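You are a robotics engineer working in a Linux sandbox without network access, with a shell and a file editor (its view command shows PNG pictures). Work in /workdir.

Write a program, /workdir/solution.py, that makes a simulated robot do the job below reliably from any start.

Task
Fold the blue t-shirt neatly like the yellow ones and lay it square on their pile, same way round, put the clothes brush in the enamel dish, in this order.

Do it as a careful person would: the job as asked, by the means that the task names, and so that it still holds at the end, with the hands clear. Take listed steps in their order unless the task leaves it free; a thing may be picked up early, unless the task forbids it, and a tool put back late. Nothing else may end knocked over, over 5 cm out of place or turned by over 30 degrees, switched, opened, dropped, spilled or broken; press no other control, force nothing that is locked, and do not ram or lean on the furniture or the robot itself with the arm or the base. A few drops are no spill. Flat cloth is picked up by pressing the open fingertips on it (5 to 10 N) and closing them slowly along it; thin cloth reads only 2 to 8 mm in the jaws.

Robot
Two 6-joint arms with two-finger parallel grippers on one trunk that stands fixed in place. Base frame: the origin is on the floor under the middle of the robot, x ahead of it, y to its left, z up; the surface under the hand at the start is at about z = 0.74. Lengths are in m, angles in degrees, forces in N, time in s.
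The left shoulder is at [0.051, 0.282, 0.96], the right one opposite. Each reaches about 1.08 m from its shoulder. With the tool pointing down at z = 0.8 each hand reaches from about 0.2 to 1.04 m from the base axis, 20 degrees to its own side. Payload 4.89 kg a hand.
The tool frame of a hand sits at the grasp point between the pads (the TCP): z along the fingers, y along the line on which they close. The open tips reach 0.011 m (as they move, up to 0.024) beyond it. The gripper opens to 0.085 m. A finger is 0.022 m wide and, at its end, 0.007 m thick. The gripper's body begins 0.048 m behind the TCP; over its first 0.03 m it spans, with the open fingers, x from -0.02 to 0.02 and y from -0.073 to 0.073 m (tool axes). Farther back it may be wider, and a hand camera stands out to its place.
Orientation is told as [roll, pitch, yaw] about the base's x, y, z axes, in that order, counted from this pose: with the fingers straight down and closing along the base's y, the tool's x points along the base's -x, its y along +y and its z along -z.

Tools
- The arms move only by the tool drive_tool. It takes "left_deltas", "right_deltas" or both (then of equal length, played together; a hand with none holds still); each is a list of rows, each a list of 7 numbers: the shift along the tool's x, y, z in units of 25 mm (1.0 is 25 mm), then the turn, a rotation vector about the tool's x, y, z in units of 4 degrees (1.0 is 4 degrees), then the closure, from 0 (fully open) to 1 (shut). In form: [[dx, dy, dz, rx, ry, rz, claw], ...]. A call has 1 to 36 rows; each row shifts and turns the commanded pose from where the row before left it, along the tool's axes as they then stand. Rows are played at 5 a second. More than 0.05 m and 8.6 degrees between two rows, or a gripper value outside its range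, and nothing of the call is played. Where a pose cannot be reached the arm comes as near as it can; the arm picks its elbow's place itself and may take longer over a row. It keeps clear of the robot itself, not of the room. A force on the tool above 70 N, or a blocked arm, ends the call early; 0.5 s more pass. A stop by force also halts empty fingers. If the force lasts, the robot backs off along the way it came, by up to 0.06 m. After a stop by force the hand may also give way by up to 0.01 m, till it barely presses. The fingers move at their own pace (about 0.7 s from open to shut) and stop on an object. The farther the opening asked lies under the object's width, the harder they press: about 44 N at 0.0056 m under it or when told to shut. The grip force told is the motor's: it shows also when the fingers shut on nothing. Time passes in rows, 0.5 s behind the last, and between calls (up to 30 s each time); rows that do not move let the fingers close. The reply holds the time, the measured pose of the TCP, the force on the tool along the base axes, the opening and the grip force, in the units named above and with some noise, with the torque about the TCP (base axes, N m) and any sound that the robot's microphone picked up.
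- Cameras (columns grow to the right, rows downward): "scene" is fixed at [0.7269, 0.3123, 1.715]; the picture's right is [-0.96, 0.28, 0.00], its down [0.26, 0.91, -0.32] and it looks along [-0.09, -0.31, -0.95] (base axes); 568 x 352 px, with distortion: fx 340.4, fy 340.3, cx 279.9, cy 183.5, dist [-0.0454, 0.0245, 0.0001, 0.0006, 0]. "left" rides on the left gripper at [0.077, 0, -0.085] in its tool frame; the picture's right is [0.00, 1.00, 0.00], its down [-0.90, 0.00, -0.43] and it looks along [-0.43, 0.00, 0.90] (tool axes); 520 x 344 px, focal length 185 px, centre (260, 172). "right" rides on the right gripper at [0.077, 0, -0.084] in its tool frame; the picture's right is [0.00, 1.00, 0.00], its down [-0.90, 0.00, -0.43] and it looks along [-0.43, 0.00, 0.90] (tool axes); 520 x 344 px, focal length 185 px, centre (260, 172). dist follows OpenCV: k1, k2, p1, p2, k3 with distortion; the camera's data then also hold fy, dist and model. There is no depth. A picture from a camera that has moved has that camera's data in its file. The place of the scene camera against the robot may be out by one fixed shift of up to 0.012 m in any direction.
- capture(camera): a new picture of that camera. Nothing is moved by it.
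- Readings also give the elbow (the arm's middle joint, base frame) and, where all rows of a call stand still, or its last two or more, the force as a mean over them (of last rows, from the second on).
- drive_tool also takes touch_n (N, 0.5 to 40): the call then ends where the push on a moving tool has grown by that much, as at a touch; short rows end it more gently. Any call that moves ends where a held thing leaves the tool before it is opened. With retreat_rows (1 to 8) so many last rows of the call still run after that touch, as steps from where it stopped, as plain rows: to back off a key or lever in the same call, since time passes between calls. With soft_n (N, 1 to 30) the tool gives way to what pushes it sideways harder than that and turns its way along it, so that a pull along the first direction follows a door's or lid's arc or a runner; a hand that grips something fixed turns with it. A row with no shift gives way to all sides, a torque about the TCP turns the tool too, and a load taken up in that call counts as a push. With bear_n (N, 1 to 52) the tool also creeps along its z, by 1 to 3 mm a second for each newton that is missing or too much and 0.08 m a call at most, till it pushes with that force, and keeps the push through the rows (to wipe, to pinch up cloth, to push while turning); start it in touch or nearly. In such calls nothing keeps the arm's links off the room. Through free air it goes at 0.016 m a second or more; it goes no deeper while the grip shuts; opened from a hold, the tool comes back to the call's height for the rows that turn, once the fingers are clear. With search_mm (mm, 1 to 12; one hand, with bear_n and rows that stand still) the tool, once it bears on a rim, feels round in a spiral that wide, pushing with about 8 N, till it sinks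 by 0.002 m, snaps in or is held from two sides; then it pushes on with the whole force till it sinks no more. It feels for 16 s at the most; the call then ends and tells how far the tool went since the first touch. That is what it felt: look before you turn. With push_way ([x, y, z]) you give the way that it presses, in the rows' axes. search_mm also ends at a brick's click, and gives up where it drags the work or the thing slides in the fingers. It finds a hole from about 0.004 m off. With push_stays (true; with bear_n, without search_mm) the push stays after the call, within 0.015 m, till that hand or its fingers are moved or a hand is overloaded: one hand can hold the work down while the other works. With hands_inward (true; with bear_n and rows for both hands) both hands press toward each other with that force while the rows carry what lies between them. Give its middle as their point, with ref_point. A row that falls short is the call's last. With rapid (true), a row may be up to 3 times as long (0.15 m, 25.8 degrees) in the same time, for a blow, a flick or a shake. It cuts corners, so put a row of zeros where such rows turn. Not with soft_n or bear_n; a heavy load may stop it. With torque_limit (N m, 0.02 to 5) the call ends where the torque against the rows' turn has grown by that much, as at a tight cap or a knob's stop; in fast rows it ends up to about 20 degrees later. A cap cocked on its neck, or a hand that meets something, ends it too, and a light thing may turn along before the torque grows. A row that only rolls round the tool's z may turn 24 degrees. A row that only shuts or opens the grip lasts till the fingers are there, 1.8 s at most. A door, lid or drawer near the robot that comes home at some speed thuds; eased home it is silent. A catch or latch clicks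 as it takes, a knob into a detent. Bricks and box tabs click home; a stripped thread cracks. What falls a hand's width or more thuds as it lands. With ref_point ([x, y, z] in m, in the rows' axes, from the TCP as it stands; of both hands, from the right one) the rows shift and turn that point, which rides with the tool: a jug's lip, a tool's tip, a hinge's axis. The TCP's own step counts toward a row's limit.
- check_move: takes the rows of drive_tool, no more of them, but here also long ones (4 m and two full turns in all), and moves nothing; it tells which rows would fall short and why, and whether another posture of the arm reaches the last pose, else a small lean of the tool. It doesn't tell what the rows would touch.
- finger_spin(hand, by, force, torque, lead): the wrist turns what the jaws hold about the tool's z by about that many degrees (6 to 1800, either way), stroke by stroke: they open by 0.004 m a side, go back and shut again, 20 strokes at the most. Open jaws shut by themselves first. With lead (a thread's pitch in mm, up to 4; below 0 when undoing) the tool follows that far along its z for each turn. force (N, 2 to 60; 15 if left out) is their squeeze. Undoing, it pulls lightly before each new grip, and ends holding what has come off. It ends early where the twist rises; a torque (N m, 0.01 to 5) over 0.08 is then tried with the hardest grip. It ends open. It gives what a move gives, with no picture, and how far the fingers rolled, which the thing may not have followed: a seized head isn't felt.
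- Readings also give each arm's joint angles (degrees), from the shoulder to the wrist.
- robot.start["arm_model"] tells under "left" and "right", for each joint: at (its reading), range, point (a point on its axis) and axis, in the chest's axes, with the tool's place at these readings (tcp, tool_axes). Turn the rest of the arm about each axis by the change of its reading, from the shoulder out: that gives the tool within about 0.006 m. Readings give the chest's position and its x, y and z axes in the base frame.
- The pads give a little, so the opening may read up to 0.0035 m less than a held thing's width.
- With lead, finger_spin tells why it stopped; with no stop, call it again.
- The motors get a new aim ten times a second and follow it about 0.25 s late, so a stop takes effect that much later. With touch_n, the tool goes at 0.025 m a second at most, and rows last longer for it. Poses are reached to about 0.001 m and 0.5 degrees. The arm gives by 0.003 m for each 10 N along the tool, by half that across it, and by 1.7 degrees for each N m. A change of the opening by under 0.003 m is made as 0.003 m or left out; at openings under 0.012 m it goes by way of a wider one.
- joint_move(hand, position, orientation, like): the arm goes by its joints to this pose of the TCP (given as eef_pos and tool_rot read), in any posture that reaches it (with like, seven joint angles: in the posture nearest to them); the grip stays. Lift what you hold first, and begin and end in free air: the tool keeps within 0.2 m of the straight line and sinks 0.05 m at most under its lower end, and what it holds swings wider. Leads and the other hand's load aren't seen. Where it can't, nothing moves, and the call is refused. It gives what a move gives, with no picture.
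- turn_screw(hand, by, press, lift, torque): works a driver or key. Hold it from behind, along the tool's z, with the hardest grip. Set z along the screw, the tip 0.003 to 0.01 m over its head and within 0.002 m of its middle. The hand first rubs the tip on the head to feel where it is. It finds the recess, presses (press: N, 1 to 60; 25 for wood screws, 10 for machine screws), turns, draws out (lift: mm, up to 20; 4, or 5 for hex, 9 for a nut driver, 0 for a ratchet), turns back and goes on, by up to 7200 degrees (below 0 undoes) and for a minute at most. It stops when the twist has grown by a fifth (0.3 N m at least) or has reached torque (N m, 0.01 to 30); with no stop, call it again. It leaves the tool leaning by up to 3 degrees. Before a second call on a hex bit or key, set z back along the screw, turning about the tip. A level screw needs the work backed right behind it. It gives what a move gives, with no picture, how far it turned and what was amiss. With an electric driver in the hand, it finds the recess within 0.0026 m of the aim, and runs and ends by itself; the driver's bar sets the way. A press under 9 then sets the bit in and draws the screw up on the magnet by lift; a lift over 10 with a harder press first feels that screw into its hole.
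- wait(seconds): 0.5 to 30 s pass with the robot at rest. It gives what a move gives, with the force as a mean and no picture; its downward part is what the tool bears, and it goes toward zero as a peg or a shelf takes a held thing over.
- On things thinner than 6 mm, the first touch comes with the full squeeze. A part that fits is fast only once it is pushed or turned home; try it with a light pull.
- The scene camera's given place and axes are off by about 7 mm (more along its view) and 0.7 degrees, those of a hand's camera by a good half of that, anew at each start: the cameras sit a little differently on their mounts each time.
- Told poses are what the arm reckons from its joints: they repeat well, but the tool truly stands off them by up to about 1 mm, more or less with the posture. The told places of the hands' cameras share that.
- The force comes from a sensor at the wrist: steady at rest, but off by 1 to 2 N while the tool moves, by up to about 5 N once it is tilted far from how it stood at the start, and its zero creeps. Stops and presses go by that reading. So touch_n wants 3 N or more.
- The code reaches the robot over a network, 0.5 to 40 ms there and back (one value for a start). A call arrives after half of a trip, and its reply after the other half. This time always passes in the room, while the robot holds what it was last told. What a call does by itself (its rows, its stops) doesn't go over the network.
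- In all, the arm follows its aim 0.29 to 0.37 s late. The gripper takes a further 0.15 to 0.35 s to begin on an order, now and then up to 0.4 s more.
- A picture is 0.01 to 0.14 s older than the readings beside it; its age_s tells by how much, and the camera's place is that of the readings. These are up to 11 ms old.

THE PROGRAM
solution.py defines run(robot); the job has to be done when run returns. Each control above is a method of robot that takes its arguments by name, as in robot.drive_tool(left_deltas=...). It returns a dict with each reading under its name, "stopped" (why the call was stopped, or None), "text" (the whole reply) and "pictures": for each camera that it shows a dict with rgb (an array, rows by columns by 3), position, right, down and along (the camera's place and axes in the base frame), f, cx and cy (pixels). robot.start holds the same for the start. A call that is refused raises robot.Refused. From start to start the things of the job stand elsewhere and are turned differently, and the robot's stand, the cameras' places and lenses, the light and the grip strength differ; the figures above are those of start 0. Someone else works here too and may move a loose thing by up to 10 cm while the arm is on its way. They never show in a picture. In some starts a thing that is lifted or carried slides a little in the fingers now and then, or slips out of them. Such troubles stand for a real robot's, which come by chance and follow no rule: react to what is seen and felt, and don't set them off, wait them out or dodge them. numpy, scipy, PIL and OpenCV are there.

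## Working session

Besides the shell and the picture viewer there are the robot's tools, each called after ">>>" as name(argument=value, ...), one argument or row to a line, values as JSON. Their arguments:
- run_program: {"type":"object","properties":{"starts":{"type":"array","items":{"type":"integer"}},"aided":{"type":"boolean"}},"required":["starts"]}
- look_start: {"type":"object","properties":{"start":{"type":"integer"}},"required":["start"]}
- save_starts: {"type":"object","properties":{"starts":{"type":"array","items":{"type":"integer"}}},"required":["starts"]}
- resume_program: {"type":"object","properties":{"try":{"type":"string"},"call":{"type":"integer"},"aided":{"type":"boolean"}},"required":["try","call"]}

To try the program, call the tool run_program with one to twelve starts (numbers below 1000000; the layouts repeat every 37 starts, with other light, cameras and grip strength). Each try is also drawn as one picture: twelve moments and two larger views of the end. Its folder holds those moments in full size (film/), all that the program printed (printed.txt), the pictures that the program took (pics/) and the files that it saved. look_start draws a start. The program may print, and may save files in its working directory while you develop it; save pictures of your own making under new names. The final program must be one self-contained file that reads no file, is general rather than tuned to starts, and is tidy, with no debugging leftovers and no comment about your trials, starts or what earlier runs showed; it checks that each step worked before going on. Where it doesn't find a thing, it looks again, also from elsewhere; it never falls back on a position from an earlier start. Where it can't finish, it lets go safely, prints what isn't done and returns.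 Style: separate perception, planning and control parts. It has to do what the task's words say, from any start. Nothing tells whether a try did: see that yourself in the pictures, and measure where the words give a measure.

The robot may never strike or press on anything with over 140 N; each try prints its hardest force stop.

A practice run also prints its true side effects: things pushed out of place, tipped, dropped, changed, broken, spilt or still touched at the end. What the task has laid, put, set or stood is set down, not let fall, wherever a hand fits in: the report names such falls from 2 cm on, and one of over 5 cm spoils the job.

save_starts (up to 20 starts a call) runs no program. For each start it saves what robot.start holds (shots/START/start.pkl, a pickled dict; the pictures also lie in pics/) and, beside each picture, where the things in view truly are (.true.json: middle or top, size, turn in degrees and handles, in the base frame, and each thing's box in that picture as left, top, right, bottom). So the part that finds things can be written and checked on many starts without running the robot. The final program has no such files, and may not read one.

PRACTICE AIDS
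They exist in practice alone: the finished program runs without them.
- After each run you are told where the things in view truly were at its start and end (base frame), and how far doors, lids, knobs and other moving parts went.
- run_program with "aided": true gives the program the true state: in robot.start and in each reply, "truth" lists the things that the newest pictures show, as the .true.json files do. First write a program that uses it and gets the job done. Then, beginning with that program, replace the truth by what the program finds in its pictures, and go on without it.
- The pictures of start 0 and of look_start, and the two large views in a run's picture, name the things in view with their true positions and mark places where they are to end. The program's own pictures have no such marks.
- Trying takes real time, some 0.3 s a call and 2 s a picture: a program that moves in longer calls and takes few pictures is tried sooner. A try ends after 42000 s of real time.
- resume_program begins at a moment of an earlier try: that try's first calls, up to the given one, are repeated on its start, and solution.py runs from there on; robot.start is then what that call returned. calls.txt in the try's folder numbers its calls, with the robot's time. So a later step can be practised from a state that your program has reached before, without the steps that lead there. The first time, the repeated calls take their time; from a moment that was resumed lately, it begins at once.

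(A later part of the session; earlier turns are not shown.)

```bash
cd /workdir && cat src/b_perc.py && cat dev/pk.py && cat dev/harness.py
```

```text
# ---------------------------------------------------------------------------- perception

CELL = 0.002
MAP_X = np.arange(0.35, 1.25, CELL)
MAP_Y = np.arange(-0.65, 0.90, CELL)
GRIPPER_IN_PICTURE = np.array([
    (-260, 172), (-260, 150), (-180, 86), (-135, 76), (-84, 22), (-58, 22), (-52, 55), (-74, 112),
    (-60, 128), (-50, 112), (50, 112), (60, 128), (74, 112), (52, 55), (58, 22), (84, 22),
    (135, 76), (180, 86), (260, 150), (260, 172)]) / 185.0


def sample(image, pixels):
    """Values of a one-channel image at (column, row) places."""
    return ndimage.map_coordinates(image, [pixels[..., 1] - 0.5, pixels[..., 0] - 0.5],
                                   order=1, mode="nearest")


def cell_points(mask):
    return np.column_stack([MAP_X[rows], MAP_Y[columns]])


def blobs(mask, least_area):
    """The filled connected parts of a map mask, largest first."""
    mask = cv2.morphologyEx(mask.astype(np.uint8), cv2.MORPH_OPEN, np.ones((3, 3), np.uint8))
    contours = cv2.findContours(mask, cv2.RETR_EXTERNAL, cv2.CHAIN_APPROX_SIMPLE)[0]
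    return [cv2.drawContours(np.zeros_like(mask), [contour], -1, 1, -1) > 0
            for contour in sorted(contours, key=cv2.contourArea, reverse=True)
            if cv2.contourArea(contour) * CELL ** 2 >= least_area]


class View:
    """One picture with its camera."""

    def __init__(self, picture, on_hand, shift=0.0):
        self.rgb = np.asarray(picture["rgb"], np.float32)
        self.on_hand = on_hand
        self.position = np.asarray(picture["position"], float) + shift
        self.axes = np.array([picture["right"], picture["down"], picture["along"]], float)
        self.focal = np.array([picture["f"], picture.get("fy", picture["f"])], float)
        self.centre = np.array([picture["cx"], picture["cy"]], float)
        self.dist = picture.get("dist")
        self.free = np.ones(self.rgb.shape[:2], np.float32)
        if on_hand:
            hidden = GRIPPER_IN_PICTURE * self.focal + self.centre
            cv2.fillPoly(self.free, [hidden.round().astype(np.int32)], 0)

    def project(self, points):
        seen = (np.asarray(points) - self.position) @ self.axes.T
        depth = np.maximum(seen[..., 2], 1e-3)
        x, y = seen[..., 0] / depth, seen[..., 1] / depth
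        if self.dist is not None:
            k1, k2, p1, p2, k3 = self.dist
            r2 = np.minimum(x * x + y * y, 4.0)
            radial = 1 + r2 * (k1 + r2 * (k2 + r2 * k3))
            x, y = (x * radial + 2 * p1 * x * y + p2 * (r2 + 2 * x * x),
                    y * radial + 2 * p2 * x * y + p1 * (r2 + 2 * y * y))
        return np.stack([x, y], -1) * self.focal + self.centre

    def hide_held_brush(self, tip, across):
        corners = [tip + u * np.cross(UP, across) + v * across + w * UP
                   for u in (-0.062, 0.062) for v in (-0.024, 0.024) for w in (-0.008, 0.032)]
        cv2.fillConvexPoly(self.free, cv2.convexHull(self.project(corners).astype(np.int32)), 0)

    def map_of(self, z):
        """The picture as a map of the level plane at height z, and the cells that it shows."""
        x, y = np.meshgrid(MAP_X, MAP_Y, indexing="ij")
        pixels = (self.project(np.stack([x, y, np.full_like(x, z)], -1)) - 0.5).astype(np.float32)
        colours = cv2.remap(self.rgb, pixels, None, cv2.INTER_LINEAR)
        return colours, cv2.remap(self.free, pixels, None, cv2.INTER_LINEAR) > 0.99


def mount_offset(view, axes):
    """How far a hand camera sits off its told place (tool axes), from the open fingertips."""
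    brightness = np.log(cv2.GaussianBlur(view.rgb.max(2), (0, 0), 1.0) + 25)
    x, inner, outer, z = FINGER_HALF_WIDTH, FULL_OPENING / 2, FULL_OPENING / 2 + 0.007, 0.011
    corners = np.array([(x, outer, z), (x, inner, z), (-x, inner, z), (-x, inner, z - 0.025)])
    steps = np.linspace(0.15, 0.85, 6)[:, None]
    to_camera = view.axes @ axes

    def in_picture(points):
        seen = points @ to_camera.T
        return seen[..., :2] / seen[..., 2:] * view.focal + view.centre

    points, normals = [], []
    for side in (1, -1):
        outline = corners * [1, side, 1] - CAMERA_MOUNT
        for a, b in zip(outline, outline[1:]):
            along = in_picture(b) - in_picture(a)
            points.append(a + steps * (b - a))
            normals += [side * np.array([-along[1], along[0]]) / np.hypot(*along)] * len(steps)
    points, normals = np.vstack(points), 1.5 * np.array(normals)

    def contrast(offset):
        pixels = in_picture(points - offset[..., None, :])
        step = sample(brightness, pixels + normals) - sample(brightness, pixels - normals)
        return np.tanh(step / 0.6).mean(-1)

    span = np.linspace(-0.009, 0.009, 15)
    grid = np.stack(np.meshgrid(span, span, span), -1).reshape(-1, 3)
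    best = grid[contrast(grid).argmax()]
    fine = best + grid / 6
    scores = contrast(fine)
    return fine[scores.argmax()] if scores.max() > 0.4 else None


class TopView:
    """A level plane as a camera shows it, with colours told against the table's own."""

    def __init__(self, view, z):
        colours, self.shown = view.map_of(z)
        logs = np.log(colours + 8)
        red, green, blue = np.moveaxis(logs, -1, 0)
        wood = self.shown & (red - green > 0.15) & (green - blue > 0.1) & (green - blue < 0.7)
        if wood.sum() > 100:
            logs -= np.median(logs[wood], axis=0)
        self.red, self.green, self.blue = np.moveaxis(logs, -1, 0)

    def blue_cells(self):
        blueness = self.blue - self.red
        core = (blueness > 1.2) & (self.blue - self.green > 0.55) & (self.blue > -0.3) & self.shown
        core = ndimage.binary_opening(core, iterations=1)
        return ndimage.binary_dilation(core, iterations=3) & (blueness > 0.8) & self.shown

    def yellow_cells(self):
        return (self.green - self.blue > 0.33) & (self.green - self.red > 0.06) & self.shown

    def white_cells(self):
        blueness = self.blue - self.red
        return (blueness > 0.3) & (blueness < 1.1) & (self.red > -0.2) & self.shown

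    def wood_cells(self):
        return ((np.abs(self.green - self.red - 0.04) < 0.13) & (self.red > -0.7)
                & (np.abs(self.blue - self.green + 0.04) < 0.13) & self.shown)

    def pale_wood_cells(self):
        wood = self.wood_cells()
        paleness = np.where(wood, cv2.GaussianBlur(self.green - self.red, (0, 0), 1.0), 0)
        over_table = cv2.morphologyEx(paleness, cv2.MORPH_TOPHAT, np.ones((31, 31), np.uint8))
        return (paleness > 0.015) & (over_table > 0.025)

    def dark_cells(self):
        blueness = self.blue - self.red
        return (self.red < -0.7) & (blueness > 0.1) & (blueness < 0.75) & self.shown


def fully_shown(mask, shown):
    return not (mask & ~ndimage.binary_erosion(shown, iterations=2)).any()


def fit_line(along, across):
    """Slope and offset of a straight line through most of the points."""
    keep = np.ones(len(along), bool)
    for _ in range(4):
        slope, offset = np.polyfit(along[keep], across[keep], 1)
        error = np.abs(across - slope * along - offset)
        keep = error <= max(np.percentile(error, 70), CELL)
    return slope, offset


def edge_line(along, across, low, high, side):
    """The line fitted to a blob's greatest (side 1) or least (-1) 'across' from low to high."""
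    inside = (along >= low) & (along <= high)
    bins = ((along[inside] - low) / (2 * CELL)).astype(int)
    used = np.unique(bins)
    edge = side * (np.array(ndimage.maximum(side * across[inside], bins, used)) + CELL / 2)
    return fit_line(low + (used + 0.5) * 2 * CELL, edge)


@dataclass
class Thing:
    """A thing on the table; the patch holds the points that it covers, in its own frame."""
    frame: Frame
    patch: np.ndarray
    whole: bool

    @property
    def middle(self):
        return self.frame.origin

    @property
    def points(self):
        return self.frame.origin + self.patch @ self.frame.axes


@dataclass
class Garment(Thing):
    """Its frame lies on the middle of the lower edge and is headed toward the collar."""
    width: float
    length: float

    @property
    def middle(self):
        return self.frame.world(self.length / 2, 0)

    def top_at(self, v):
        u, across = self.patch.T
        near = np.abs(across - v) < 0.006
        return u[near].max() if near.any() else 0.0

    def edge(self, side, share):
        """The left (1) or right (-1) edge as a line v(u), fitted over that share of the length."""
        return np.poly1d(edge_line(*self.patch.T, 0.12 * self.length, share * self.length, side))

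    def beyond(self, line, side):
        """How far it spreads past a line v(u) on that side."""
        u, v = self.patch.T
        return (side * (v - line(u))).max()


def measure_garment(mask, shown, heading, straight):
    """Fit the lower edge, and the sides over the share 'straight' of the length."""
    points = cell_points(mask)
    frame = Frame(points.mean(0), heading)
    for _ in range(3):
        u, v = frame.local(points).T
        low, length = np.percentile(u, 0.2), np.ptp(u)
        left, right = (edge_line(u, v, low + 0.12 * length, low + straight * length, side)
                       for side in (1, -1))
        width = np.polyval(np.subtract(left, right), low + straight * length / 2)
        slope, offset = np.add(left, right) / 2
        centre = slope * low + offset
        foot = np.polyval(edge_line(v, u, centre - 0.35 * width, centre + 0.35 * width, -1), centre)
        frame = Frame(frame.world(foot, slope * foot + offset), frame.heading + np.arctan(slope))
    patch = frame.local(points)
    return Garment(frame, patch, fully_shown(mask, shown), width, np.percentile(patch[:, 0], 99.9) + CELL)


def box_of(mask):
    """The least box round a mask: its frame, length and width, and the share that is filled."""
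    centre, size, angle = cv2.minAreaRect(cell_points(mask).astype(np.float32))
    frame = Frame(np.array(centre), np.radians(angle if size[0] > size[1] else angle + 90))
    length, width = max(size) + CELL, min(size) + CELL
    return frame, length, width, mask.sum() * CELL ** 2 / (length * width)


def open_heading(mask):
    """The way from hem to collar of a spread shirt: along its mirror line, toward the sleeves."""
    points = cell_points(mask)[::5]
    points -= points.mean(0)
    centre = cell_points(mask).mean(0)

    def symmetry(angle):
        normal = unit(angle + np.pi / 2)
        mirrored = centre + points - 2 * np.outer(points @ normal, normal)
        cells = (mirrored - [MAP_X[0], MAP_Y[0]]) / CELL
        return ndimage.map_coordinates(mask.astype(np.uint8), cells.T, order=0).mean()

    heading = max(np.radians(np.arange(-90, 90, 2.0)), key=symmetry)
    u, v = Frame(np.zeros(2), heading).local(points).T
    return heading if np.ptp(v[u > 0]) > np.ptp(v[u < -0.05]) else heading + np.pi


def find_shirt(view, z, heading=None):
    top = TopView(view, z)
    found = blobs(top.blue_cells(), 0.012)
    if not found:
        return None
    heading = open_heading(found[0]) if heading is None else heading
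    return measure_garment(found[0], top.shown, heading, 0.5)


def find_pile(view, z):
    """The top folded shirt; its collar end is the one whose edge is not straight."""
    top = TopView(view, z)
    found = blobs(top.yellow_cells(), 0.012)
    if not found:
        return None
    heading = box_of(found[0])[0].heading
    ways = [measure_garment(found[0], top.shown, heading + turn, 0.8) for turn in (0, np.pi)]

    def collar_dip(pile):
        tips = [max(pile.top_at(side * v) for v in (0.04, 0.05, 0.06)) for side in (1, -1)]
        return np.mean(tips) - pile.top_at(0)

    return max(ways, key=collar_dip)


def find_dish(view, z):
    """The white, square, hand-sized thing whose rim is at this height."""
    top = TopView(view, z)
    for mask in blobs(top.white_cells(), 0.009):
        frame, length, width, filled = box_of(mask)
        if width > 0.11 and length < 0.17 and filled > 0.85:
            return Thing(frame, frame.local(cell_points(mask)), fully_shown(mask, top.shown))
    return None


def mean_under(image, patch, poses):
    """The mean of a map under a patch, for each of the patch's poses (x, y, heading)."""
    cos, sin = np.cos(poses[:, 2:]), np.sin(poses[:, 2:])
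    x = poses[:, :1] + cos * patch[:, 0] - sin * patch[:, 1] - MAP_X[0]
    y = poses[:, 1:2] + sin * patch[:, 0] + cos * patch[:, 1] - MAP_Y[0]
    return ndimage.map_coordinates(image, [x / CELL, y / CELL], np.float32, order=1).mean(1)


def best_frame(score, poses, spans):
    """Search around the best of the poses in ever smaller spans. Gives the frame and its score."""
    steps = np.linspace(-1, 1, 9)
    nudges = np.stack(np.meshgrid(steps, steps, steps), -1).reshape(-1, 3)
    for shift, turn in spans:
        poses = poses[score(poses).argmax()] + nudges * [shift, shift, turn]
    scores = score(poses)
    return Frame(poses[scores.argmax(), :2], poses[scores.argmax(), 2]), scores.max()


def brush_patches():
    """Sample points on the brush's back: its face, and just inside and outside each edge."""
    half_length, half_width = BRUSH_SIZE[:2] / 2
    along, across = np.linspace(-0.036, 0.036, 10), np.linspace(-0.01, 0.01, 4)
    face = np.stack(np.meshgrid(along, across), -1).reshape(-1, 2)
    edges = []
    for side in (1, -1):
        edges.append([np.column_stack([along, np.full(10, side * (half_width + gap))])
                      for gap in (-0.003, 0.003)])
        edges.append([np.column_stack([np.full(4, side * (half_length + gap)), across])
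                      for gap in (-0.003, 0.003)])
    return face, edges


def find_brush_back(top):
    """An oblong of pale wood, of the brush's size, with an edge on all four sides."""
    pale = top.pale_wood_cells().astype(np.float32)
    colours = [(top.red + top.green) / 2, 3 * (top.green - top.red), top.blue - top.green]
    face, edges = brush_patches()

    def score(poses):
        steps = [[mean_under(colour, inner, poses) - mean_under(colour, outer, poses)
                  for inner, outer in edges] for colour in colours]
        sharpness = np.tanh(np.linalg.norm(steps, axis=0) / 0.3)
        return (sharpness.mean(0) + sharpness.min(0)) / 2 - 2 * (1 - mean_under(pale, face, poses))

    seeds = cell_points(cv2.blur(pale, (11, 11)) > 0.9)[::3]
    if not len(seeds):
        return None
    headings = np.radians(np.arange(0, 180, 10))
    poses = np.column_stack([np.repeat(seeds, len(headings), 0), np.tile(headings, len(seeds))])
    frame, likeness = best_frame(score, poses, [(0.004, 0.12), (0.001, 0.03)])
    return Thing(frame, face, True) if likeness > 0.5 else None


def find_bristles(top):
    """A toppled brush shows a dark bar of its length, with the paler back along one side."""
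    face, _ = brush_patches()
    ground, pale = top.wood_cells() | top.white_cells(), top.pale_wood_cells().astype(np.float32)
    for mask in blobs(top.dark_cells(), 0.0006):
        bar, length, width, filled = box_of(mask)
        around = ndimage.binary_dilation(mask, iterations=10) & ~ndimage.binary_dilation(mask, iterations=3)
        if (0.07 < length < 0.115 and width < 0.045 and filled > 0.7
                and ground[around].mean() > 0.65 and fully_shown(mask, top.shown)):
            beside = np.array([[*bar.world(0, side * width / 2), bar.heading] for side in (1, -1)])
            side = (1, -1)[mean_under(pale, face, beside).argmax()]
            return Thing(Frame(bar.world(0, side * (BRUSH_SIZE[2] - width) / 2), bar.heading), face, True)
    return None


def find_brush(view, z):
    top = TopView(view, z)
    return find_brush_back(top) or find_bristles(top)


def has_moved(thing, tops):
    """Whether wood now shows well inside the outline that the thing had."""
    wood = np.any([top.wood_cells() for top in tops], axis=0)
    covered = np.zeros_like(wood)
    cells = np.round((thing.points - [MAP_X[0], MAP_Y[0]]) / CELL).astype(int)
    covered[tuple(np.clip(cells, 0, np.array(wood.shape) - 1).T)] = True
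    inner = ndimage.binary_erosion(ndimage.binary_closing(covered), iterations=5)
    return bool(blobs(wood & inner, 0.0004))


def follow(thing, tops, own_cells):
    """The thing at the place where it now lies, from views in which it is partly hidden."""
    wood = np.any([top.wood_cells() for top in tops], axis=0)
    evidence = np.where(wood, -2.0, np.any([own_cells(top) for top in tops], axis=0))
    patch = thing.patch[::len(thing.patch) // 600]
    wider = 1.5 * patch - 0.5 * patch.mean(0)
    before = np.append(thing.frame.origin, thing.frame.heading)

    def score(poses):
        return (mean_under(evidence, patch, poses) - mean_under(evidence.clip(0), wider, poses)
                - np.linalg.norm((poses - before) * [0.3, 0.3, 0.03], axis=1))

    frame, _ = best_frame(score, before[None], [(0.11, 0.6), (0.03, 0.3), (0.012, 0.1), (0.004, 0.03)])
    return replace(thing, frame=frame)


import sys,cv2,numpy as np,glob,re,json
sys.path.insert(0,'dev'); from geo import *
# pk.py RUN : ortho of the packet picture (first right picture after '== packet'), with the pile's outline
def pic(f):
    p=json.load(open(f[:-4]+'.json')); p['rgb']=cv2.imread(f); return p
if __name__=='__main__':
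  run=sys.argv[1]; ims=[]
  for d in sorted(glob.glob(f'/workdir/runs/{run}_*'),key=lambda d:int(re.findall(r'\d+',d)[-1])):
    L=open(d+'/log.txt').read()
    m=re.findall(r'== look .*G\(o=\[\s*(\S+)\s+(\S+)\s*\] hd=(\S+) w=(\S+) l=(\S+)',L)
    if '== packet' not in L: continue
    ox,oy,hd,w,l=map(float,m[-1])
    best=None
    for f in sorted(glob.glob(d+'/pics/*_right.png')):
        p=pic(f); o=ortho(p,0.80,ox-.05,ox+.27,oy-.16,oy+.16,0.0008)
        blue=((o[...,0].astype(int)-o[...,2])>30).mean()
        if abs(p['position'][2]-1.12)<.03 and blue>.25 and best is None: best=o
    if best is None: continue
    o=best.copy(); c,s=np.cos(np.radians(hd)),np.sin(np.radians(hd))
    for g,col in((0.006,(0,255,255)),(0.021,(0,0,255))):
        P=np.array([(-g,-w/2-g),(l+g,-w/2-g),(l+g,w/2+g),(-g,w/2+g)])@np.array([[c,s],[-s,c]])+[ox,oy]
        px=np.column_stack([(oy+.16-P[:,1])/.0008,(ox+.27-P[:,0])/.0008]).round().astype(np.int32)
        cv2.polylines(o,[px],True,col,1)
    cv2.putText(o,d.split('start')[-1],(4,20),0,0.7,(0,255,255),2); ims.append(o[:400,:400])
  cols=4
  while len(ims)%cols: ims.append(np.zeros_like(ims[0]))
  cv2.imwrite('/workdir/view/m.png',np.vstack([np.hstack(ims[k:k+cols]) for k in range(0,len(ims),cols)]))


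# ---- dev harness
import time as _t, sys as _s, traceback as _tb
def _log(*a):
    with open('log.txt','a') as f: print(*a,file=f)
def _widths(x):
    p=x.patch; return [int(1e3*np.ptp(p[abs(p[:,0]-u*x.length)<.004,1])) for u in (.08,.3,.5,.7,.88)]
def _fmt(x):
    if isinstance(x,Garment): return f"G(o={x.frame.origin.round(4)} hd={np.degrees(wrap(x.frame.heading)):.1f} w={x.width:.4f} l={x.length:.4f} ws={_widths(x)} whole={x.whole})"
    if isinstance(x,Thing): return f"T(o={x.frame.origin.round(4)} hd={np.degrees(wrap(x.frame.heading)):.1f} {x.whole})"
    if isinstance(x,Frame): return f"F({x.origin.round(3)} {np.degrees(x.heading):.0f})"
    if isinstance(x,tuple): return ' '.join(map(_fmt,x))
    if isinstance(x,(list,Fold)): return type(x).__name__
    return str(x)
class _Spy:
    def __init__(s,r): s._r=r; s.start=r.start; s.Refused=r.Refused; s.t0=_t.time(); s.n=0; s.truth=None
    def __getattr__(s,k):
        def call(**kw):
            L=getattr(s._r,k)(**kw); s.n+=1
            if L.get('truth'): s.truth=L['truth']
            if k=='check_move': _log(f"#{s.n} check",L['text'][:300])
            elif k!='capture' and 'clock' in L:
                n=max([len(v) for a,v in kw.items() if a.endswith('deltas')] or [0])
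                extra=[l[:110] for l in L['text'].split('\n') if not l.startswith(('left_','right_','chest','clock','left joints','right joints'))]
                _log(f"#{s.n} n={n} {[a[0] if a.endswith('deltas') else (a,v) for a,v in kw.items()]} t={L['clock']} rt={_t.time()-s.t0:.0f}",*[f"{h[0]}{L[h+'_eef_pos']} F{L[h+'_force']} w{L[h+'_grip_width']} g{L[h+'_grasp_force']}" for h in HANDS if h+'_deltas' in kw or k!='drive_tool'],*(['!!']+extra if extra else []))
            return L
        return call
_R=[None]
def _truth(word):
    t=_R[0].truth; t=(t if isinstance(t,list) else t['things']) if t else []
    for x in t:
        if word in x['name']: _log('   truth',word,{k:v for k,v in x.items() if k in('own_corners','top_z','neck','corners') or (word!='blue' and k in ('centre','yaw','tilt'))})
def _wrap(cls,name,after):
    f=getattr(cls,name)
    def g(self,*a,**k):
        r=f(self,*a,**k); after(self,r,*a); return r
    setattr(cls,name,g)
def _say(tag,*things): _log('==',tag,f'(call {_R[0].n})',*map(_fmt,things))
_wrap(Job,'look_at_cloth',lambda s,r:(_say('look',s.shirt,s.pile),_truth('blue')))
_wrap(Job,'survey',lambda s,r:_say('survey',s.pile_z,s.table_z,s.brush))
_wrap(Job,'locate_brush',lambda s,r:(_say('brush',r),_truth('brush')))
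_wrap(Job,'locate_dish',lambda s,r:(_say('dish',r),_truth('dish')))
_wrap(Job,'grip_brush',lambda s,r,*a:_say('grip',r is not None,s.brush))
_wrap(Job,'carry_to_dish',lambda s,r,*a:_say('to_dish',s.dish))
def _packet(s,r):
    _say('packet',s.shirt,(overhang(s.shirt,s.pile)*1e3).round(0)); _truth('blue')
    p=s.pile.frame.local(s.shirt.points); print('packet overhang',(overhang(s.shirt,s.pile)*1e3).round(0),'widths',[int(1e3*np.ptp(p[abs(p[:,0]-u)<.004,1])) for u in (.02,.06,.1,.14,.18)])
    if SIDE_SHOT:
        s.arms.go({'left':[Pose(np.append(s.pile.middle+[0,.27],.85),hand_axes(-np.pi/2,(-np.pi/2,35)))],'right':[s.reach['right'].rest_pose(1.1)]},FULL_OPENING); _R[0].capture(camera='left')
        s.arms.go({'left':[s.reach['left'].rest_pose(1.04)]},FULL_OPENING)
SIDE_SHOT=False
_wrap(Job,'check_packet',_packet)
_hm=has_moved
def has_moved(thing,tops):
    r=_hm(thing,tops); _say('has_moved',r,thing)
    if isinstance(thing,Garment) and thing.length<.3: _say('follow',follow(thing,tops,TopView.yellow_cells)); _truth('blue')
    return r
_fo=follow
def follow(thing,*a):
    r=_fo(thing,*a)
    if not isinstance(thing,Garment): _say('follow dish',((r.middle-thing.middle)*1e3).round(0))
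    return r
_run=run
def run(robot):
    V=_VAR.get(robot.start['left_eef_pos'][0],{}); globals().update(V); _log(V); print(V)
    _R[0]=_Spy(robot)
    try: _run(_R[0])
    except Exception: _log(_tb.format_exc()); print(_tb.format_exc()[-200:])
```

```bash
cd /workdir && ls runs | tail -30; python3 dev/pk.py 013
```

```text
011_start2
011_start28
011_start30
011_start33
011_start34
011_start5
012_start0
012_start1
012_start12
012_start22
012_start23
012_start26
012_start29
012_start32
012_start35
012_start36
012_start5
012_start7
013_start10
013_start13
013_start14
013_start18
013_start19
013_start2
013_start20
013_start28
013_start3
013_start34
013_start8
013_start9
```

View /workdir/view/m.png

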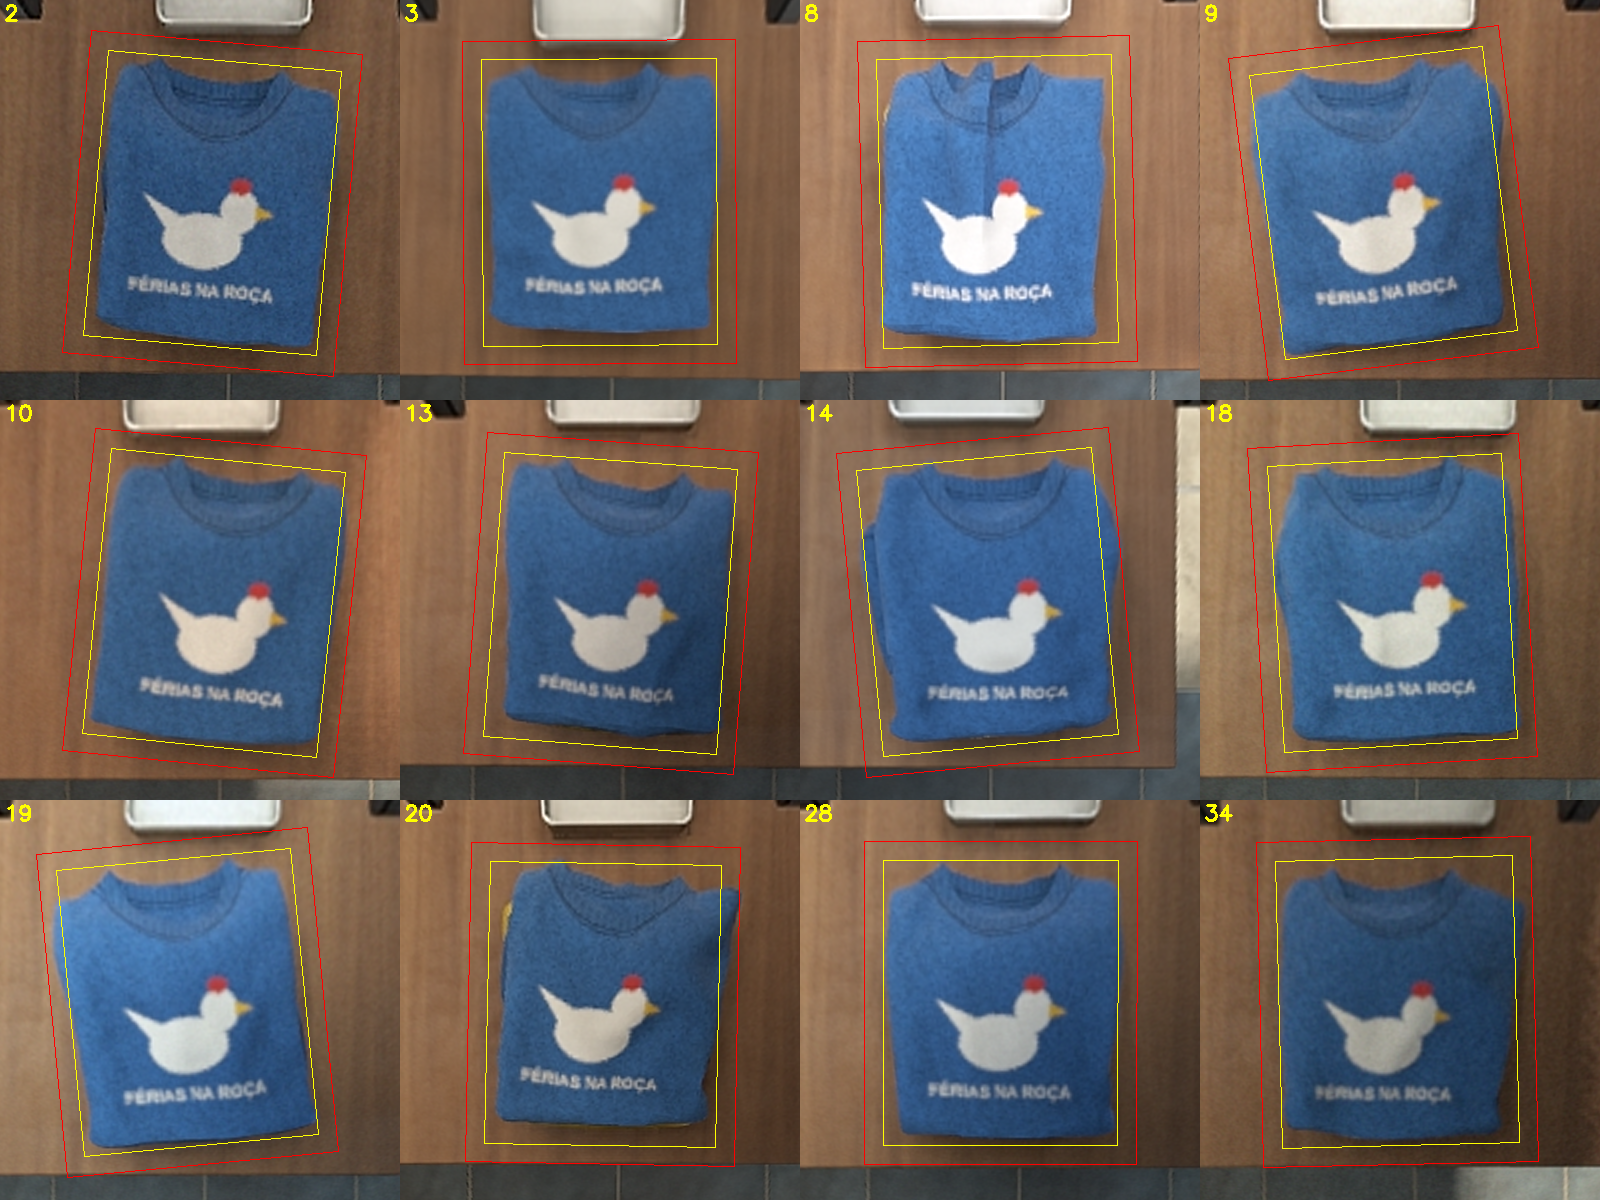

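```bash
cd /workdir && cat dev/strip.py; cat dev/stages.py; python3 dev/strip.py 013; for s in 8 19 20; do echo "--- $s"; grep '^==' runs/013_start$s/log.txt | cut -c1-200; done
```

```text
import sys,cv2,numpy as np,glob,re,json
sys.path.insert(0,'dev'); from geo import *; from pk import pic
# strip.py RUN [k]: ortho of the left look picture number k (-1 = the strip)
run=sys.argv[1]; k=int(sys.argv[2]) if len(sys.argv)>2 else -1; ims=[]
for d in sorted(glob.glob(f'/workdir/runs/{run}_*'),key=lambda d:int(re.findall(r'\d+',d)[-1])):
    L=open(d+'/log.txt').read()
    m=re.findall(r'== look \(call \d+\) G\(o=\[\s*(\S+)\s+(\S+)\s*\] hd=(\S+)',L)
    ox,oy,hd=map(float,m[k])
    fs=[f for f in sorted(glob.glob(d+'/pics/*_left.png'))[1:] if json.load(open(f[:-4]+'.json'))['position'][2]>1.18]
    o=ortho(pic(fs[k]),0.748,ox-.03,ox+.47,oy-.13,oy+.13,0.001)
    o=np.clip(o*(130/np.median(o[150:350,80:180,0])),0,255).astype(np.uint8) if 0 else o
    cv2.putText(o,d.split('start')[-1],(4,20),0,0.7,(0,255,255),2); ims.append(o[:500,:260])
cols=6
while len(ims)%cols: ims.append(np.zeros_like(ims[0]))
cv2.imwrite('/workdir/view/m.png',np.vstack([np.hstack(ims[k:k+cols]) for k in range(0,len(ims),cols)]))
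import sys,re,glob,ast,numpy as np
np.set_printoptions(linewidth=200,suppress=True)
for d in sorted(glob.glob(f'/workdir/runs/{sys.argv[1]}_*'),key=lambda d:int(re.findall(r'\d+',d)[-1])):
    L=open(d+'/log.txt').read().split('\n'); print(d.split('_')[-1],L[0])
    for i,l in enumerate(L):
        if l.startswith('   truth blue'):
            t=ast.literal_eval(l[len('   truth blue '):]); tag=L[i-1].split()[1]
            n=np.array(t['neck']); oc=(np.array(t['own_corners'])-n)*1e3; c=(np.array(t['corners'])-n)*1e3
            if abs(oc[2,1])>240 and abs(oc[3,1])>240: continue
            f=lambda a:' '.join('(%4d %4d %3d)'%tuple(p) for p in a)
            print(f'   {tag:7s} top {t["top_z"]:.3f} own',f(oc),'| box',f(c))
--- 8
== look (call 4) G(o=[0.5465 0.1372] hd=-0.1 w=0.3282 l=0.4396 ws=[328, 326, 326, 482, 365] whole=True) G(o=[ 0.5509 -0.2378] hd=1.1 w=0.1763 l=0.2177 ws=[166, 170, 178, 182, 180] whole=True)
== look (call 13) G(o=[0.546  0.1387] hd=-0.5 w=0.3296 l=0.4395 ws=[328, 328, 326, 484, 362] whole=True) G(o=[ 0.5497 -0.2389] hd=1.6 w=0.1753 l=0.2178 ws=[166, 170, 178, 178, 180] whole=True)
== survey (call 13) 0.7805617490506456 0.7403808379420561 T(o=[0.6785 0.363 ] hd=127.9 True)
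== has_moved (call 17) False G(o=[0.546  0.1387] hd=-0.5 w=0.3296 l=0.4395 ws=[328, 328, 326, 484, 362] whole=True)
== look (call 27) G(o=[0.5448 0.143 ] hd=-0.3 w=0.2573 l=0.4371 ws=[256, 256, 256, 334, 274] whole=True) G(o=[ 0.5502 -0.238 ] hd=1.2 w=0.1759 l=0.2187 ws=[164, 172, 178, 178, 182] whole=True)
== has_moved (call 31) False G(o=[0.5448 0.143 ] hd=-0.3 w=0.2573 l=0.4371 ws=[256, 256, 256, 334, 274] whole=True)
== look (call 41) G(o=[0.5443 0.1198] hd=-2.4 w=0.1779 l=0.4372 ws=[180, 176, 170, 168, 172] whole=True) G(o=[ 0.5504 -0.2384] hd=1.3 w=0.1758 l=0.2186 ws=[164, 170, 176, 180, 180] whole=True)
== has_moved (call 45) False G(o=[0.5443 0.1198] hd=-2.4 w=0.1779 l=0.4372 ws=[180, 176, 170, 168, 172] whole=True)
== has_moved (call 51) False G(o=[ 0.5504 -0.2384] hd=1.3 w=0.1758 l=0.2186 ws=[164, 170, 176, 180, 180] whole=True)
== follow (call 51) G(o=[ 0.5484 -0.2479] hd=2.6 w=0.1758 l=0.2186 ws=[164, 170, 176, 180, 180] whole=True)
== packet (call 57) G(o=[ 0.5484 -0.232 ] hd=-2.2 w=0.1704 l=0.2205 ws=[170, 168, 174, 174, 166] whole=True) [-1. -2. -8. -4.]
== dish (call 60) T(o=[ 0.9   -0.236] hd=-180.0 True)
== brush (call 63) T(o=[0.6743 0.3753] hd=127.9 True)
== grip (call 68) True T(o=[0.6733 0.3763] hd=125.7 True)
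== brush (call 75) T(o=[0.677  0.1013] hd=1.3 True)
== grip (call 80) True T(o=[0.6763 0.0988] hd=-1.3 True)
== follow dish (call 82) [0. 0.]
== to_dish (call 82) T(o=[ 0.9   -0.236] hd=-180.0 True)
== brush (call 87) T(o=[ 0.9023 -0.2337] hd=-1.3 True)
== dish (call 89) T(o=[ 0.896 -0.237] hd=90.0 True)
--- 19
== look (call 4) G(o=[0.5937 0.141 ] hd=0.0 w=0.3280 l=0.4383 ws=[326, 326, 326, 482, 370] whole=True) G(o=[ 0.6001 -0.2365] hd=5.2 w=0.1768 l=0.2184 ws=[166, 172, 177, 179, 179] whole=True)
== look (call 13) G(o=[0.5937 0.141 ] hd=0.0 w=0.3280 l=0.4383 ws=[326, 326, 326, 482, 364] whole=True) G(o=[ 0.5997 -0.2372] hd=5.2 w=0.1755 l=0.2170 ws=[166, 171, 175, 178, 179] whole=True)
== survey (call 13) 0.7808808744960816 0.7404809841580464 T(o=[0.7653 0.3848] hd=11.7 True)
== has_moved (call 17) False G(o=[0.5937 0.141 ] hd=0.0 w=0.3280 l=0.4383 ws=[326, 326, 326, 482, 364] whole=True)
== look (call 27) G(o=[0.5928 0.1475] hd=0.2 w=0.2544 l=0.4352 ws=[256, 252, 252, 323, 274] whole=True) G(o=[ 0.5998 -0.2386] hd=5.2 w=0.1758 l=0.2172 ws=[166, 170, 177, 179, 179] whole=True)
== has_moved (call 31) False G(o=[0.5928 0.1475] hd=0.2 w=0.2544 l=0.4352 ws=[256, 252, 252, 323, 274] whole=True)
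== look (call 41) G(o=[0.5948 0.1219] hd=-0.4 w=0.1869 l=0.4344 ws=[186, 186, 180, 174, 174] whole=False) G(o=[ 0.6    -0.2374] hd=5.5 w=0.1760 l=0.2177 ws=[166, 171, 177, 179, 179] whole=True)
== has_moved (call 45) False G(o=[0.5948 0.1219] hd=-0.4 w=0.1869 l=0.4344 ws=[186, 186, 180, 174, 174] whole=False)
== has_moved (call 51) False G(o=[ 0.6    -0.2374] hd=5.5 w=0.1760 l=0.2177 ws=[166, 171, 177, 179, 179] whole=True)
== follow (call 51) G(o=[ 0.602  -0.2334] hd=5.0 w=0.1760 l=0.2177 ws=[166, 171, 177, 179, 179] whole=True)
== packet (call 57) G(o=[ 0.5989 -0.2432] hd=9.6 w=0.1808 l=0.2241 ws=[181, 180, 181, 190, 181] whole=True) [-3.  1. -3.  9.]
== dish (call 60) T(o=[ 0.946 -0.243] hd=90.0 True)
== brush (call 63) T(o=[0.7733 0.3848] hd=8.3 True)
== grip (call 71) False T(o=[0.771  0.3808] hd=14.3 True)
== brush (call 73) T(o=[0.802  0.3393] hd=9.6 True)
== grip (call 78) True T(o=[0.7995 0.3368] hd=17.3 True)
== brush (call 83) T(o=[0.8003 0.3348] hd=20.4 True)
== grip (call 88) True T(o=[0.7975 0.334 ] hd=18.3 True)
== brush (call 95) T(o=[0.728 0.1  ] hd=0.0 True)
== grip (call 100) True T(o=[0.7278 0.1013] hd=-2.1 True)
== follow dish (call 102) [0. 2.]
== to_dish (call 102) T(o=[ 0.946 -0.243] hd=90.0 True)
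== brush (call 107) T(o=[ 0.9478 -0.244 ] hd=0.0 True)
== dish (call 109) T(o=[ 0.946 -0.246] hd=90.0 True)
--- 20
== look (call 4) G(o=[0.5456 0.087 ] hd=0.0 w=0.3280 l=0.4384 ws=[326, 326, 326, 482, 366] whole=True) G(o=[ 0.5538 -0.2766] hd=-0.8 w=0.1735 l=0.2154 ws=[166, 168, 176, 178, 178] whole=True)
== look (call 13) G(o=[0.545 0.087] hd=0.0 w=0.3280 l=0.4390 ws=[326, 326, 326, 484, 364] whole=True) G(o=[ 0.5533 -0.2763] hd=-0.6 w=0.1733 l=0.2142 ws=[166, 170, 174, 178, 176] whole=True)
== survey (call 13) 0.7808808744960816 0.741 T(o=[0.6745 0.3935] hd=64.8 True)
== has_moved (call 17) False G(o=[0.545 0.087] hd=0.0 w=0.3280 l=0.4390 ws=[326, 326, 326, 484, 364] whole=True)
== look (call 27) G(o=[0.5435 0.091 ] hd=0.0 w=0.2560 l=0.4365 ws=[254, 254, 254, 330, 276] whole=False) G(o=[ 0.5517 -0.2771] hd=-1.0 w=0.1733 l=0.2151 ws=[162, 170, 176, 178, 176] whole=True)
== has_moved (call 31) False G(o=[0.5435 0.091 ] hd=0.0 w=0.2560 l=0.4365 ws=[254, 254, 254, 330, 276] whole=False)
== look (call 41) G(o=[0.5442 0.0591] hd=-0.0 w=0.1722 l=0.4338 ws=[172, 172, 170, 168, 178] whole=True) G(o=[ 0.5534 -0.2763] hd=-1.1 w=0.1727 l=0.2137 ws=[162, 168, 172, 176, 178] whole=True)
== has_moved (call 45) False G(o=[0.5442 0.0591] hd=-0.0 w=0.1722 l=0.4338 ws=[172, 172, 170, 168, 178] whole=True)
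== has_moved (call 51) False G(o=[ 0.5534 -0.2763] hd=-1.1 w=0.1727 l=0.2137 ws=[162, 168, 172, 176, 178] whole=True)
== follow (call 51) G(o=[ 0.5514 -0.2793] hd=-0.6 w=0.1727 l=0.2137 ws=[162, 168, 172, 176, 178] whole=True)
== packet (call 57) G(o=[ 0.5575 -0.27  ] hd=-7.7 w=0.1723 l=0.2076 ws=[171, 171, 180, 183, 181] whole=True) [-8. 16. -4. -4.]
== dish (call 60) T(o=[ 0.898 -0.294] hd=-180.0 True)
== brush (call 63) T(o=[0.681 0.409] hd=66.9 True)
== grip (call 68) True T(o=[0.6805 0.4065] hd=64.7 True)
== brush (call 75) T(o=[0.6798 0.047 ] hd=-1.7 True)
== grip (call 80) True T(o=[0.674 0.048] hd=0.0 True)
== follow dish (call 82) [-2.  6.]
== to_dish (call 82) T(o=[ 0.898 -0.294] hd=-180.0 True)
== brush (call 87) T(o=[ 0.9023 -0.2942] hd=1.3 True)
== dish (call 109) T(o=[ 0.897 -0.293] hd=90.0 True)
```

View /workdir/view/m.png

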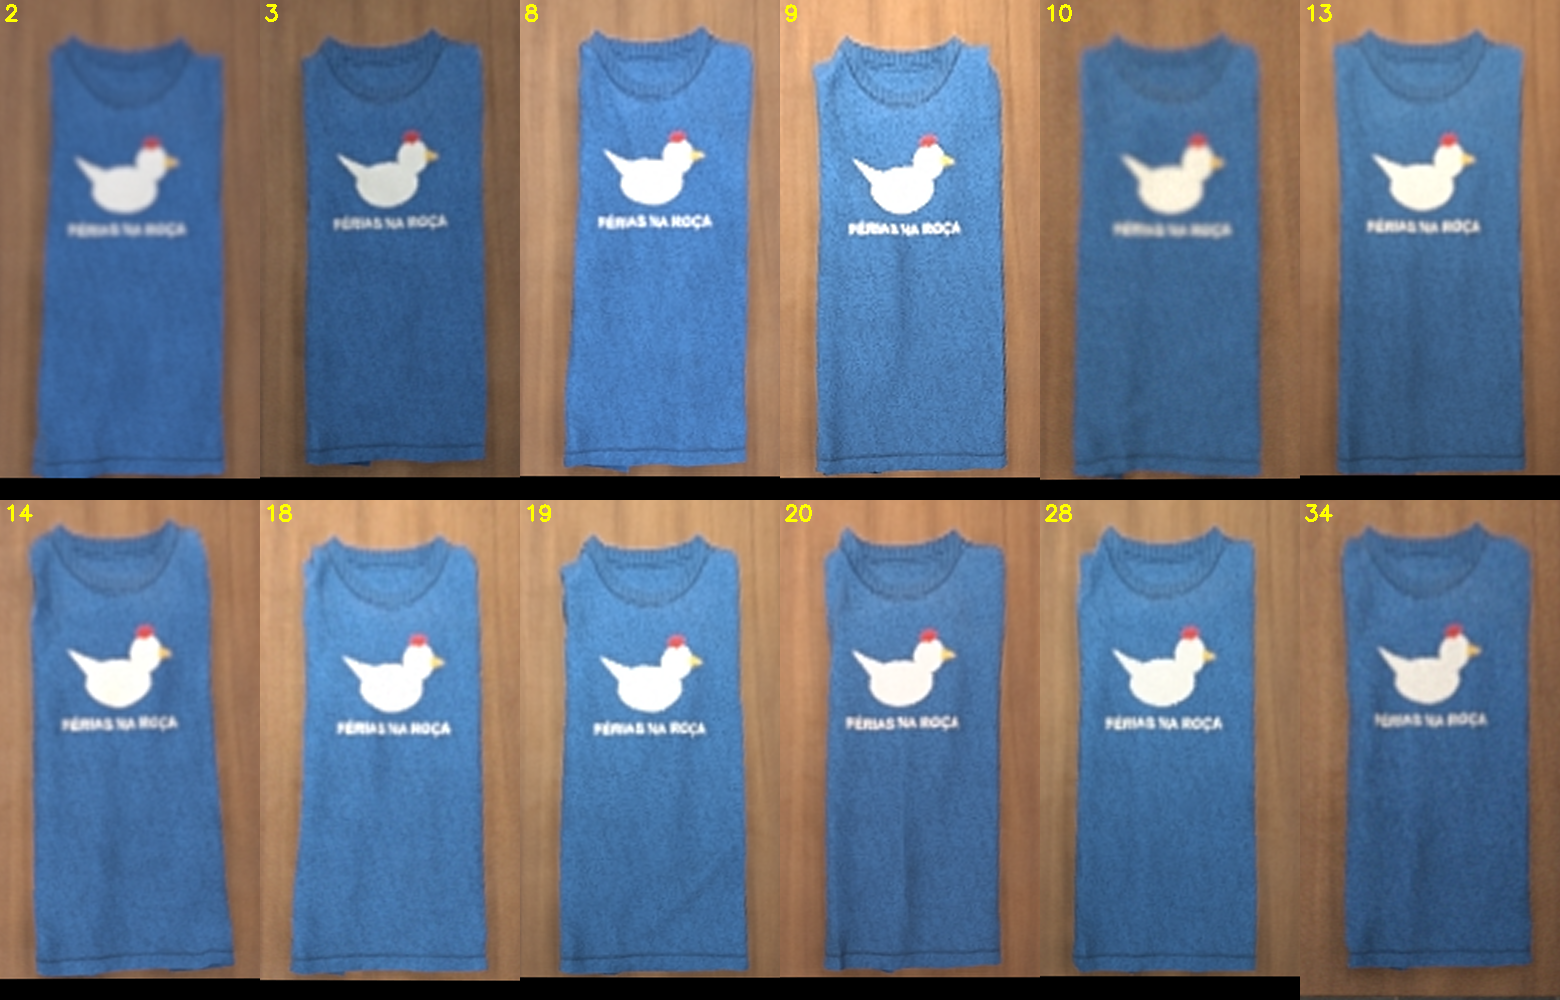

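```bash
cd /workdir && sed -n '/== brush (call 87)/,$p' runs/013_start20/log.txt | cut -c1-190 | head -40; echo; sed -n '/== brush (call 63)/,/== brush (call 95)/p' runs/013_start19/log.txt | cut -c1-190
```

```text
== brush (call 87) T(o=[ 0.9023 -0.2942] hd=1.3 True)
   truth brush {'centre': [0.902, -0.294, 0.759], 'yaw': -90.0, 'tilt': 0}
#88 n=1 ['r'] t=139.9 rt=2949 r[0.8982, -0.2942, 1.0012] F[0.3, -0.4, -0.3] w0.0851 g0.1
#94 n=6 ['r'] t=142.8 rt=2957 r[0.6601, -0.4186, 1.0012] F[-0.4, -0.3, 0.0] w0.0851 g0.2
#96 n=6 ['r'] t=145.5 rt=2963 r[0.9088, -0.4202, 1.0026] F[0.1, 0.3, -0.5] w0.0851 g0.0
#98 n=3 ['r'] t=147.6 rt=2967 r[0.8984, -0.2992, 1.0001] F[-0.3, -0.4, 0.0] w0.0851 g0.1
#100 n=6 ['r'] t=150.5 rt=2973 r[0.6597, -0.1987, 1.002] F[-0.1, -0.2, -0.2] w0.0851 g0.0
#102 n=5 ['r'] t=152.1 rt=2977 r[0.8809, -0.2076, 1.0013] F[-0.3, 0.3, -0.5] w0.0851 g0.1
#104 n=12 ['r'] t=156.0 rt=2985 r[0.6594, -0.6688, 0.9985] F[0.2, 0.0, -0.3] w0.0851 g0.1
#106 n=5 ['r'] t=157.8 rt=2990 r[0.8809, -0.6621, 1.0008] F[-0.5, -0.4, -0.4] w0.0851 g0.1
#108 n=9 ['r'] t=160.4 rt=2996 r[0.9027, -0.2959, 1.0006] F[-0.1, -0.3, -0.2] w0.0851 g0.1
== dish (call 109) T(o=[ 0.897 -0.293] hd=90.0 True)
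   truth dish {'yaw': -90.0}
   truth dish {'centre': [0.9, -0.29, 0.75], 'yaw': -90.0, 'tilt': 0}
#110 n=10 ['r'] t=163.2 rt=3001 r[0.5592, -0.5711, 1.0402] F[0.0, 0.0, -0.2] w0.0851 g0.0

== brush (call 63) T(o=[0.7733 0.3848] hd=8.3 True)
   truth brush {'centre': [0.774, 0.384, 0.755], 'yaw': -77.0, 'tilt': 0}
#64 n=4 ['l'] t=95.7 rt=2728 l[0.7734, 0.3861, 0.8278] F[0.1, -1.5, -0.2] w0.0847 g0.1
#66 n=1 ['l'] t=97.2 rt=2734 l[0.7708, 0.3804, 0.8073] F[0.2, -0.6, 0.4] w0.0648 g0.1
#67 n=8 ['l', ('touch_n', 6.0)] t=99.0 rt=2740 l[0.7711, 0.3805, 0.7872] F[0.0, -0.6, 0.8] w0.0648 g0.1 !! stopped in row 6 (left hand): the force on the tool changed by as much as was asked
#68 n=1 ['l'] t=99.8 rt=2743 l[0.771, 0.3805, 0.7906] F[-0.1, -1.2, 0.1] w0.0648 g0.0
#69 n=3 ['l'] t=101.8 rt=2749 l[0.771, 0.3805, 0.7907] F[0.1, -1.0, 0.0] w0.0 g22.6
#70 n=2 ['l'] t=103.7 rt=2755 l[0.771, 0.3805, 0.7907] F[-0.4, -1.2, -0.1] w0.0655 g0.0
#71 n=4 ['l'] t=105.1 rt=2759 l[0.7706, 0.3806, 0.89] F[0.0, -0.7, -1.1] w0.0655 g0.1
== grip (call 71) False T(o=[0.771  0.3808] hd=14.3 True)
#72 n=2 ['l'] t=106.8 rt=2765 l[0.7712, 0.3814, 0.9608] F[0.4, -1.7, 0.2] w0.0851 g0.0
== brush (call 73) T(o=[0.802  0.3393] hd=9.6 True)
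   truth brush {'centre': [0.804, 0.338, 0.755], 'yaw': -76.0, 'tilt': 0}
#74 n=5 ['l'] t=108.5 rt=2771 l[0.802, 0.34, 0.827] F[-1.0, -0.8, 0.6] w0.0851 g0.1
#76 n=1 ['l'] t=110.0 rt=2776 l[0.7994, 0.3365, 0.8076] F[-0.3, -1.2, 0.1] w0.0651 g0.0
#77 n=9 ['l', ('touch_n', 6.0)] t=112.4 rt=2783 l[0.7992, 0.3363, 0.767] F[0.4, -1.0, 0.4] w0.0651 g0.1
#78 n=3 ['l'] t=114.9 rt=2792 l[0.7992, 0.3364, 0.7672] F[-0.1, -1.2, 0.3] w0.0339 g27.1
== grip (call 78) True T(o=[0.7995 0.3368] hd=17.3 True)
#79 n=11 ['l'] t=116.2 rt=2797 l[0.773, 0.255, 0.7994] F[-0.7, 0.1, -0.2] w0.0 g22.0 !! stopped in row 5 (left hand): the held thing left the tool; the commanded pose is now the measured one
#80 n=2 ['l'] t=118.1 rt=2802 l[0.773, 0.2545, 0.7993] F[-0.3, -0.1, 0.0] w0.0549 g0.0
#81 n=4 ['l'] t=119.5 rt=2805 l[0.7729, 0.2544, 0.8991] F[0.2, -1.0, -0.4] w0.0549 g0.1
#82 n=2 ['l'] t=121.2 rt=2810 l[0.7731, 0.2551, 0.9607] F[0.0, -0.9, 0.4] w0.0851 g0.1
== brush (call 83) T(o=[0.8003 0.3348] hd=20.4 True)
   truth brush {'centre': [0.802, 0.335, 0.755], 'yaw': -73.0, 'tilt': 0}
#84 n=5 ['l'] t=122.9 rt=2816 l[0.8007, 0.3349, 0.8275] F[-0.5, -0.6, -0.5] w0.0851 g0.1
#86 n=1 ['l'] t=124.4 rt=2820 l[0.7972, 0.334, 0.8075] F[0.3, -0.6, -0.5] w0.0651 g0.0
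#87 n=9 ['l', ('touch_n', 6.0)] t=126.8 rt=2826 l[0.7973, 0.334, 0.7682] F[-0.5, -1.3, -0.7] w0.0651 g0.1
#88 n=3 ['l'] t=128.7 rt=2831 l[0.797, 0.3337, 0.7673] F[-0.1, -1.4, -0.3] w0.0339 g27.8
== grip (call 88) True T(o=[0.7975 0.334 ] hd=18.3 True)
#89 n=12 ['l'] t=131.7 rt=2840 l[0.7232, 0.1011, 0.8053] F[-0.5, -1.1, 0.1] w0.0339 g28.2
#90 n=10 ['l', ('touch_n', 4.0)] t=133.4 rt=2845 l[0.7237, 0.1012, 0.7876] F[-0.1, -0.9, -0.2] w0.0339 g27.8 !! stopped in row 6 (left hand): the force on the tool changed by as much as was 
#91 n=2 ['l'] t=135.0 rt=2850 l[0.7237, 0.1012, 0.7877] F[-0.2, -0.7, 0.0] w0.0549 g0.1
#92 n=3 ['l'] t=136.3 rt=2854 l[0.7233, 0.1011, 0.8881] F[-0.2, -1.1, -0.5] w0.0549 g0.0
#93 n=12 ['l'] t=139.4 rt=2860 l[0.5606, 0.5708, 1.0414] F[-0.1, -1.5, 0.1] w0.0847 g0.0
#94 n=16 ['r'] t=144.1 rt=2870 r[0.7244, 0.0997, 0.9602] F[-0.6, 0.5, -0.8] w0.0851 g0.1
== brush (call 95) T(o=[0.728 0.1  ] hd=0.0 True)
```

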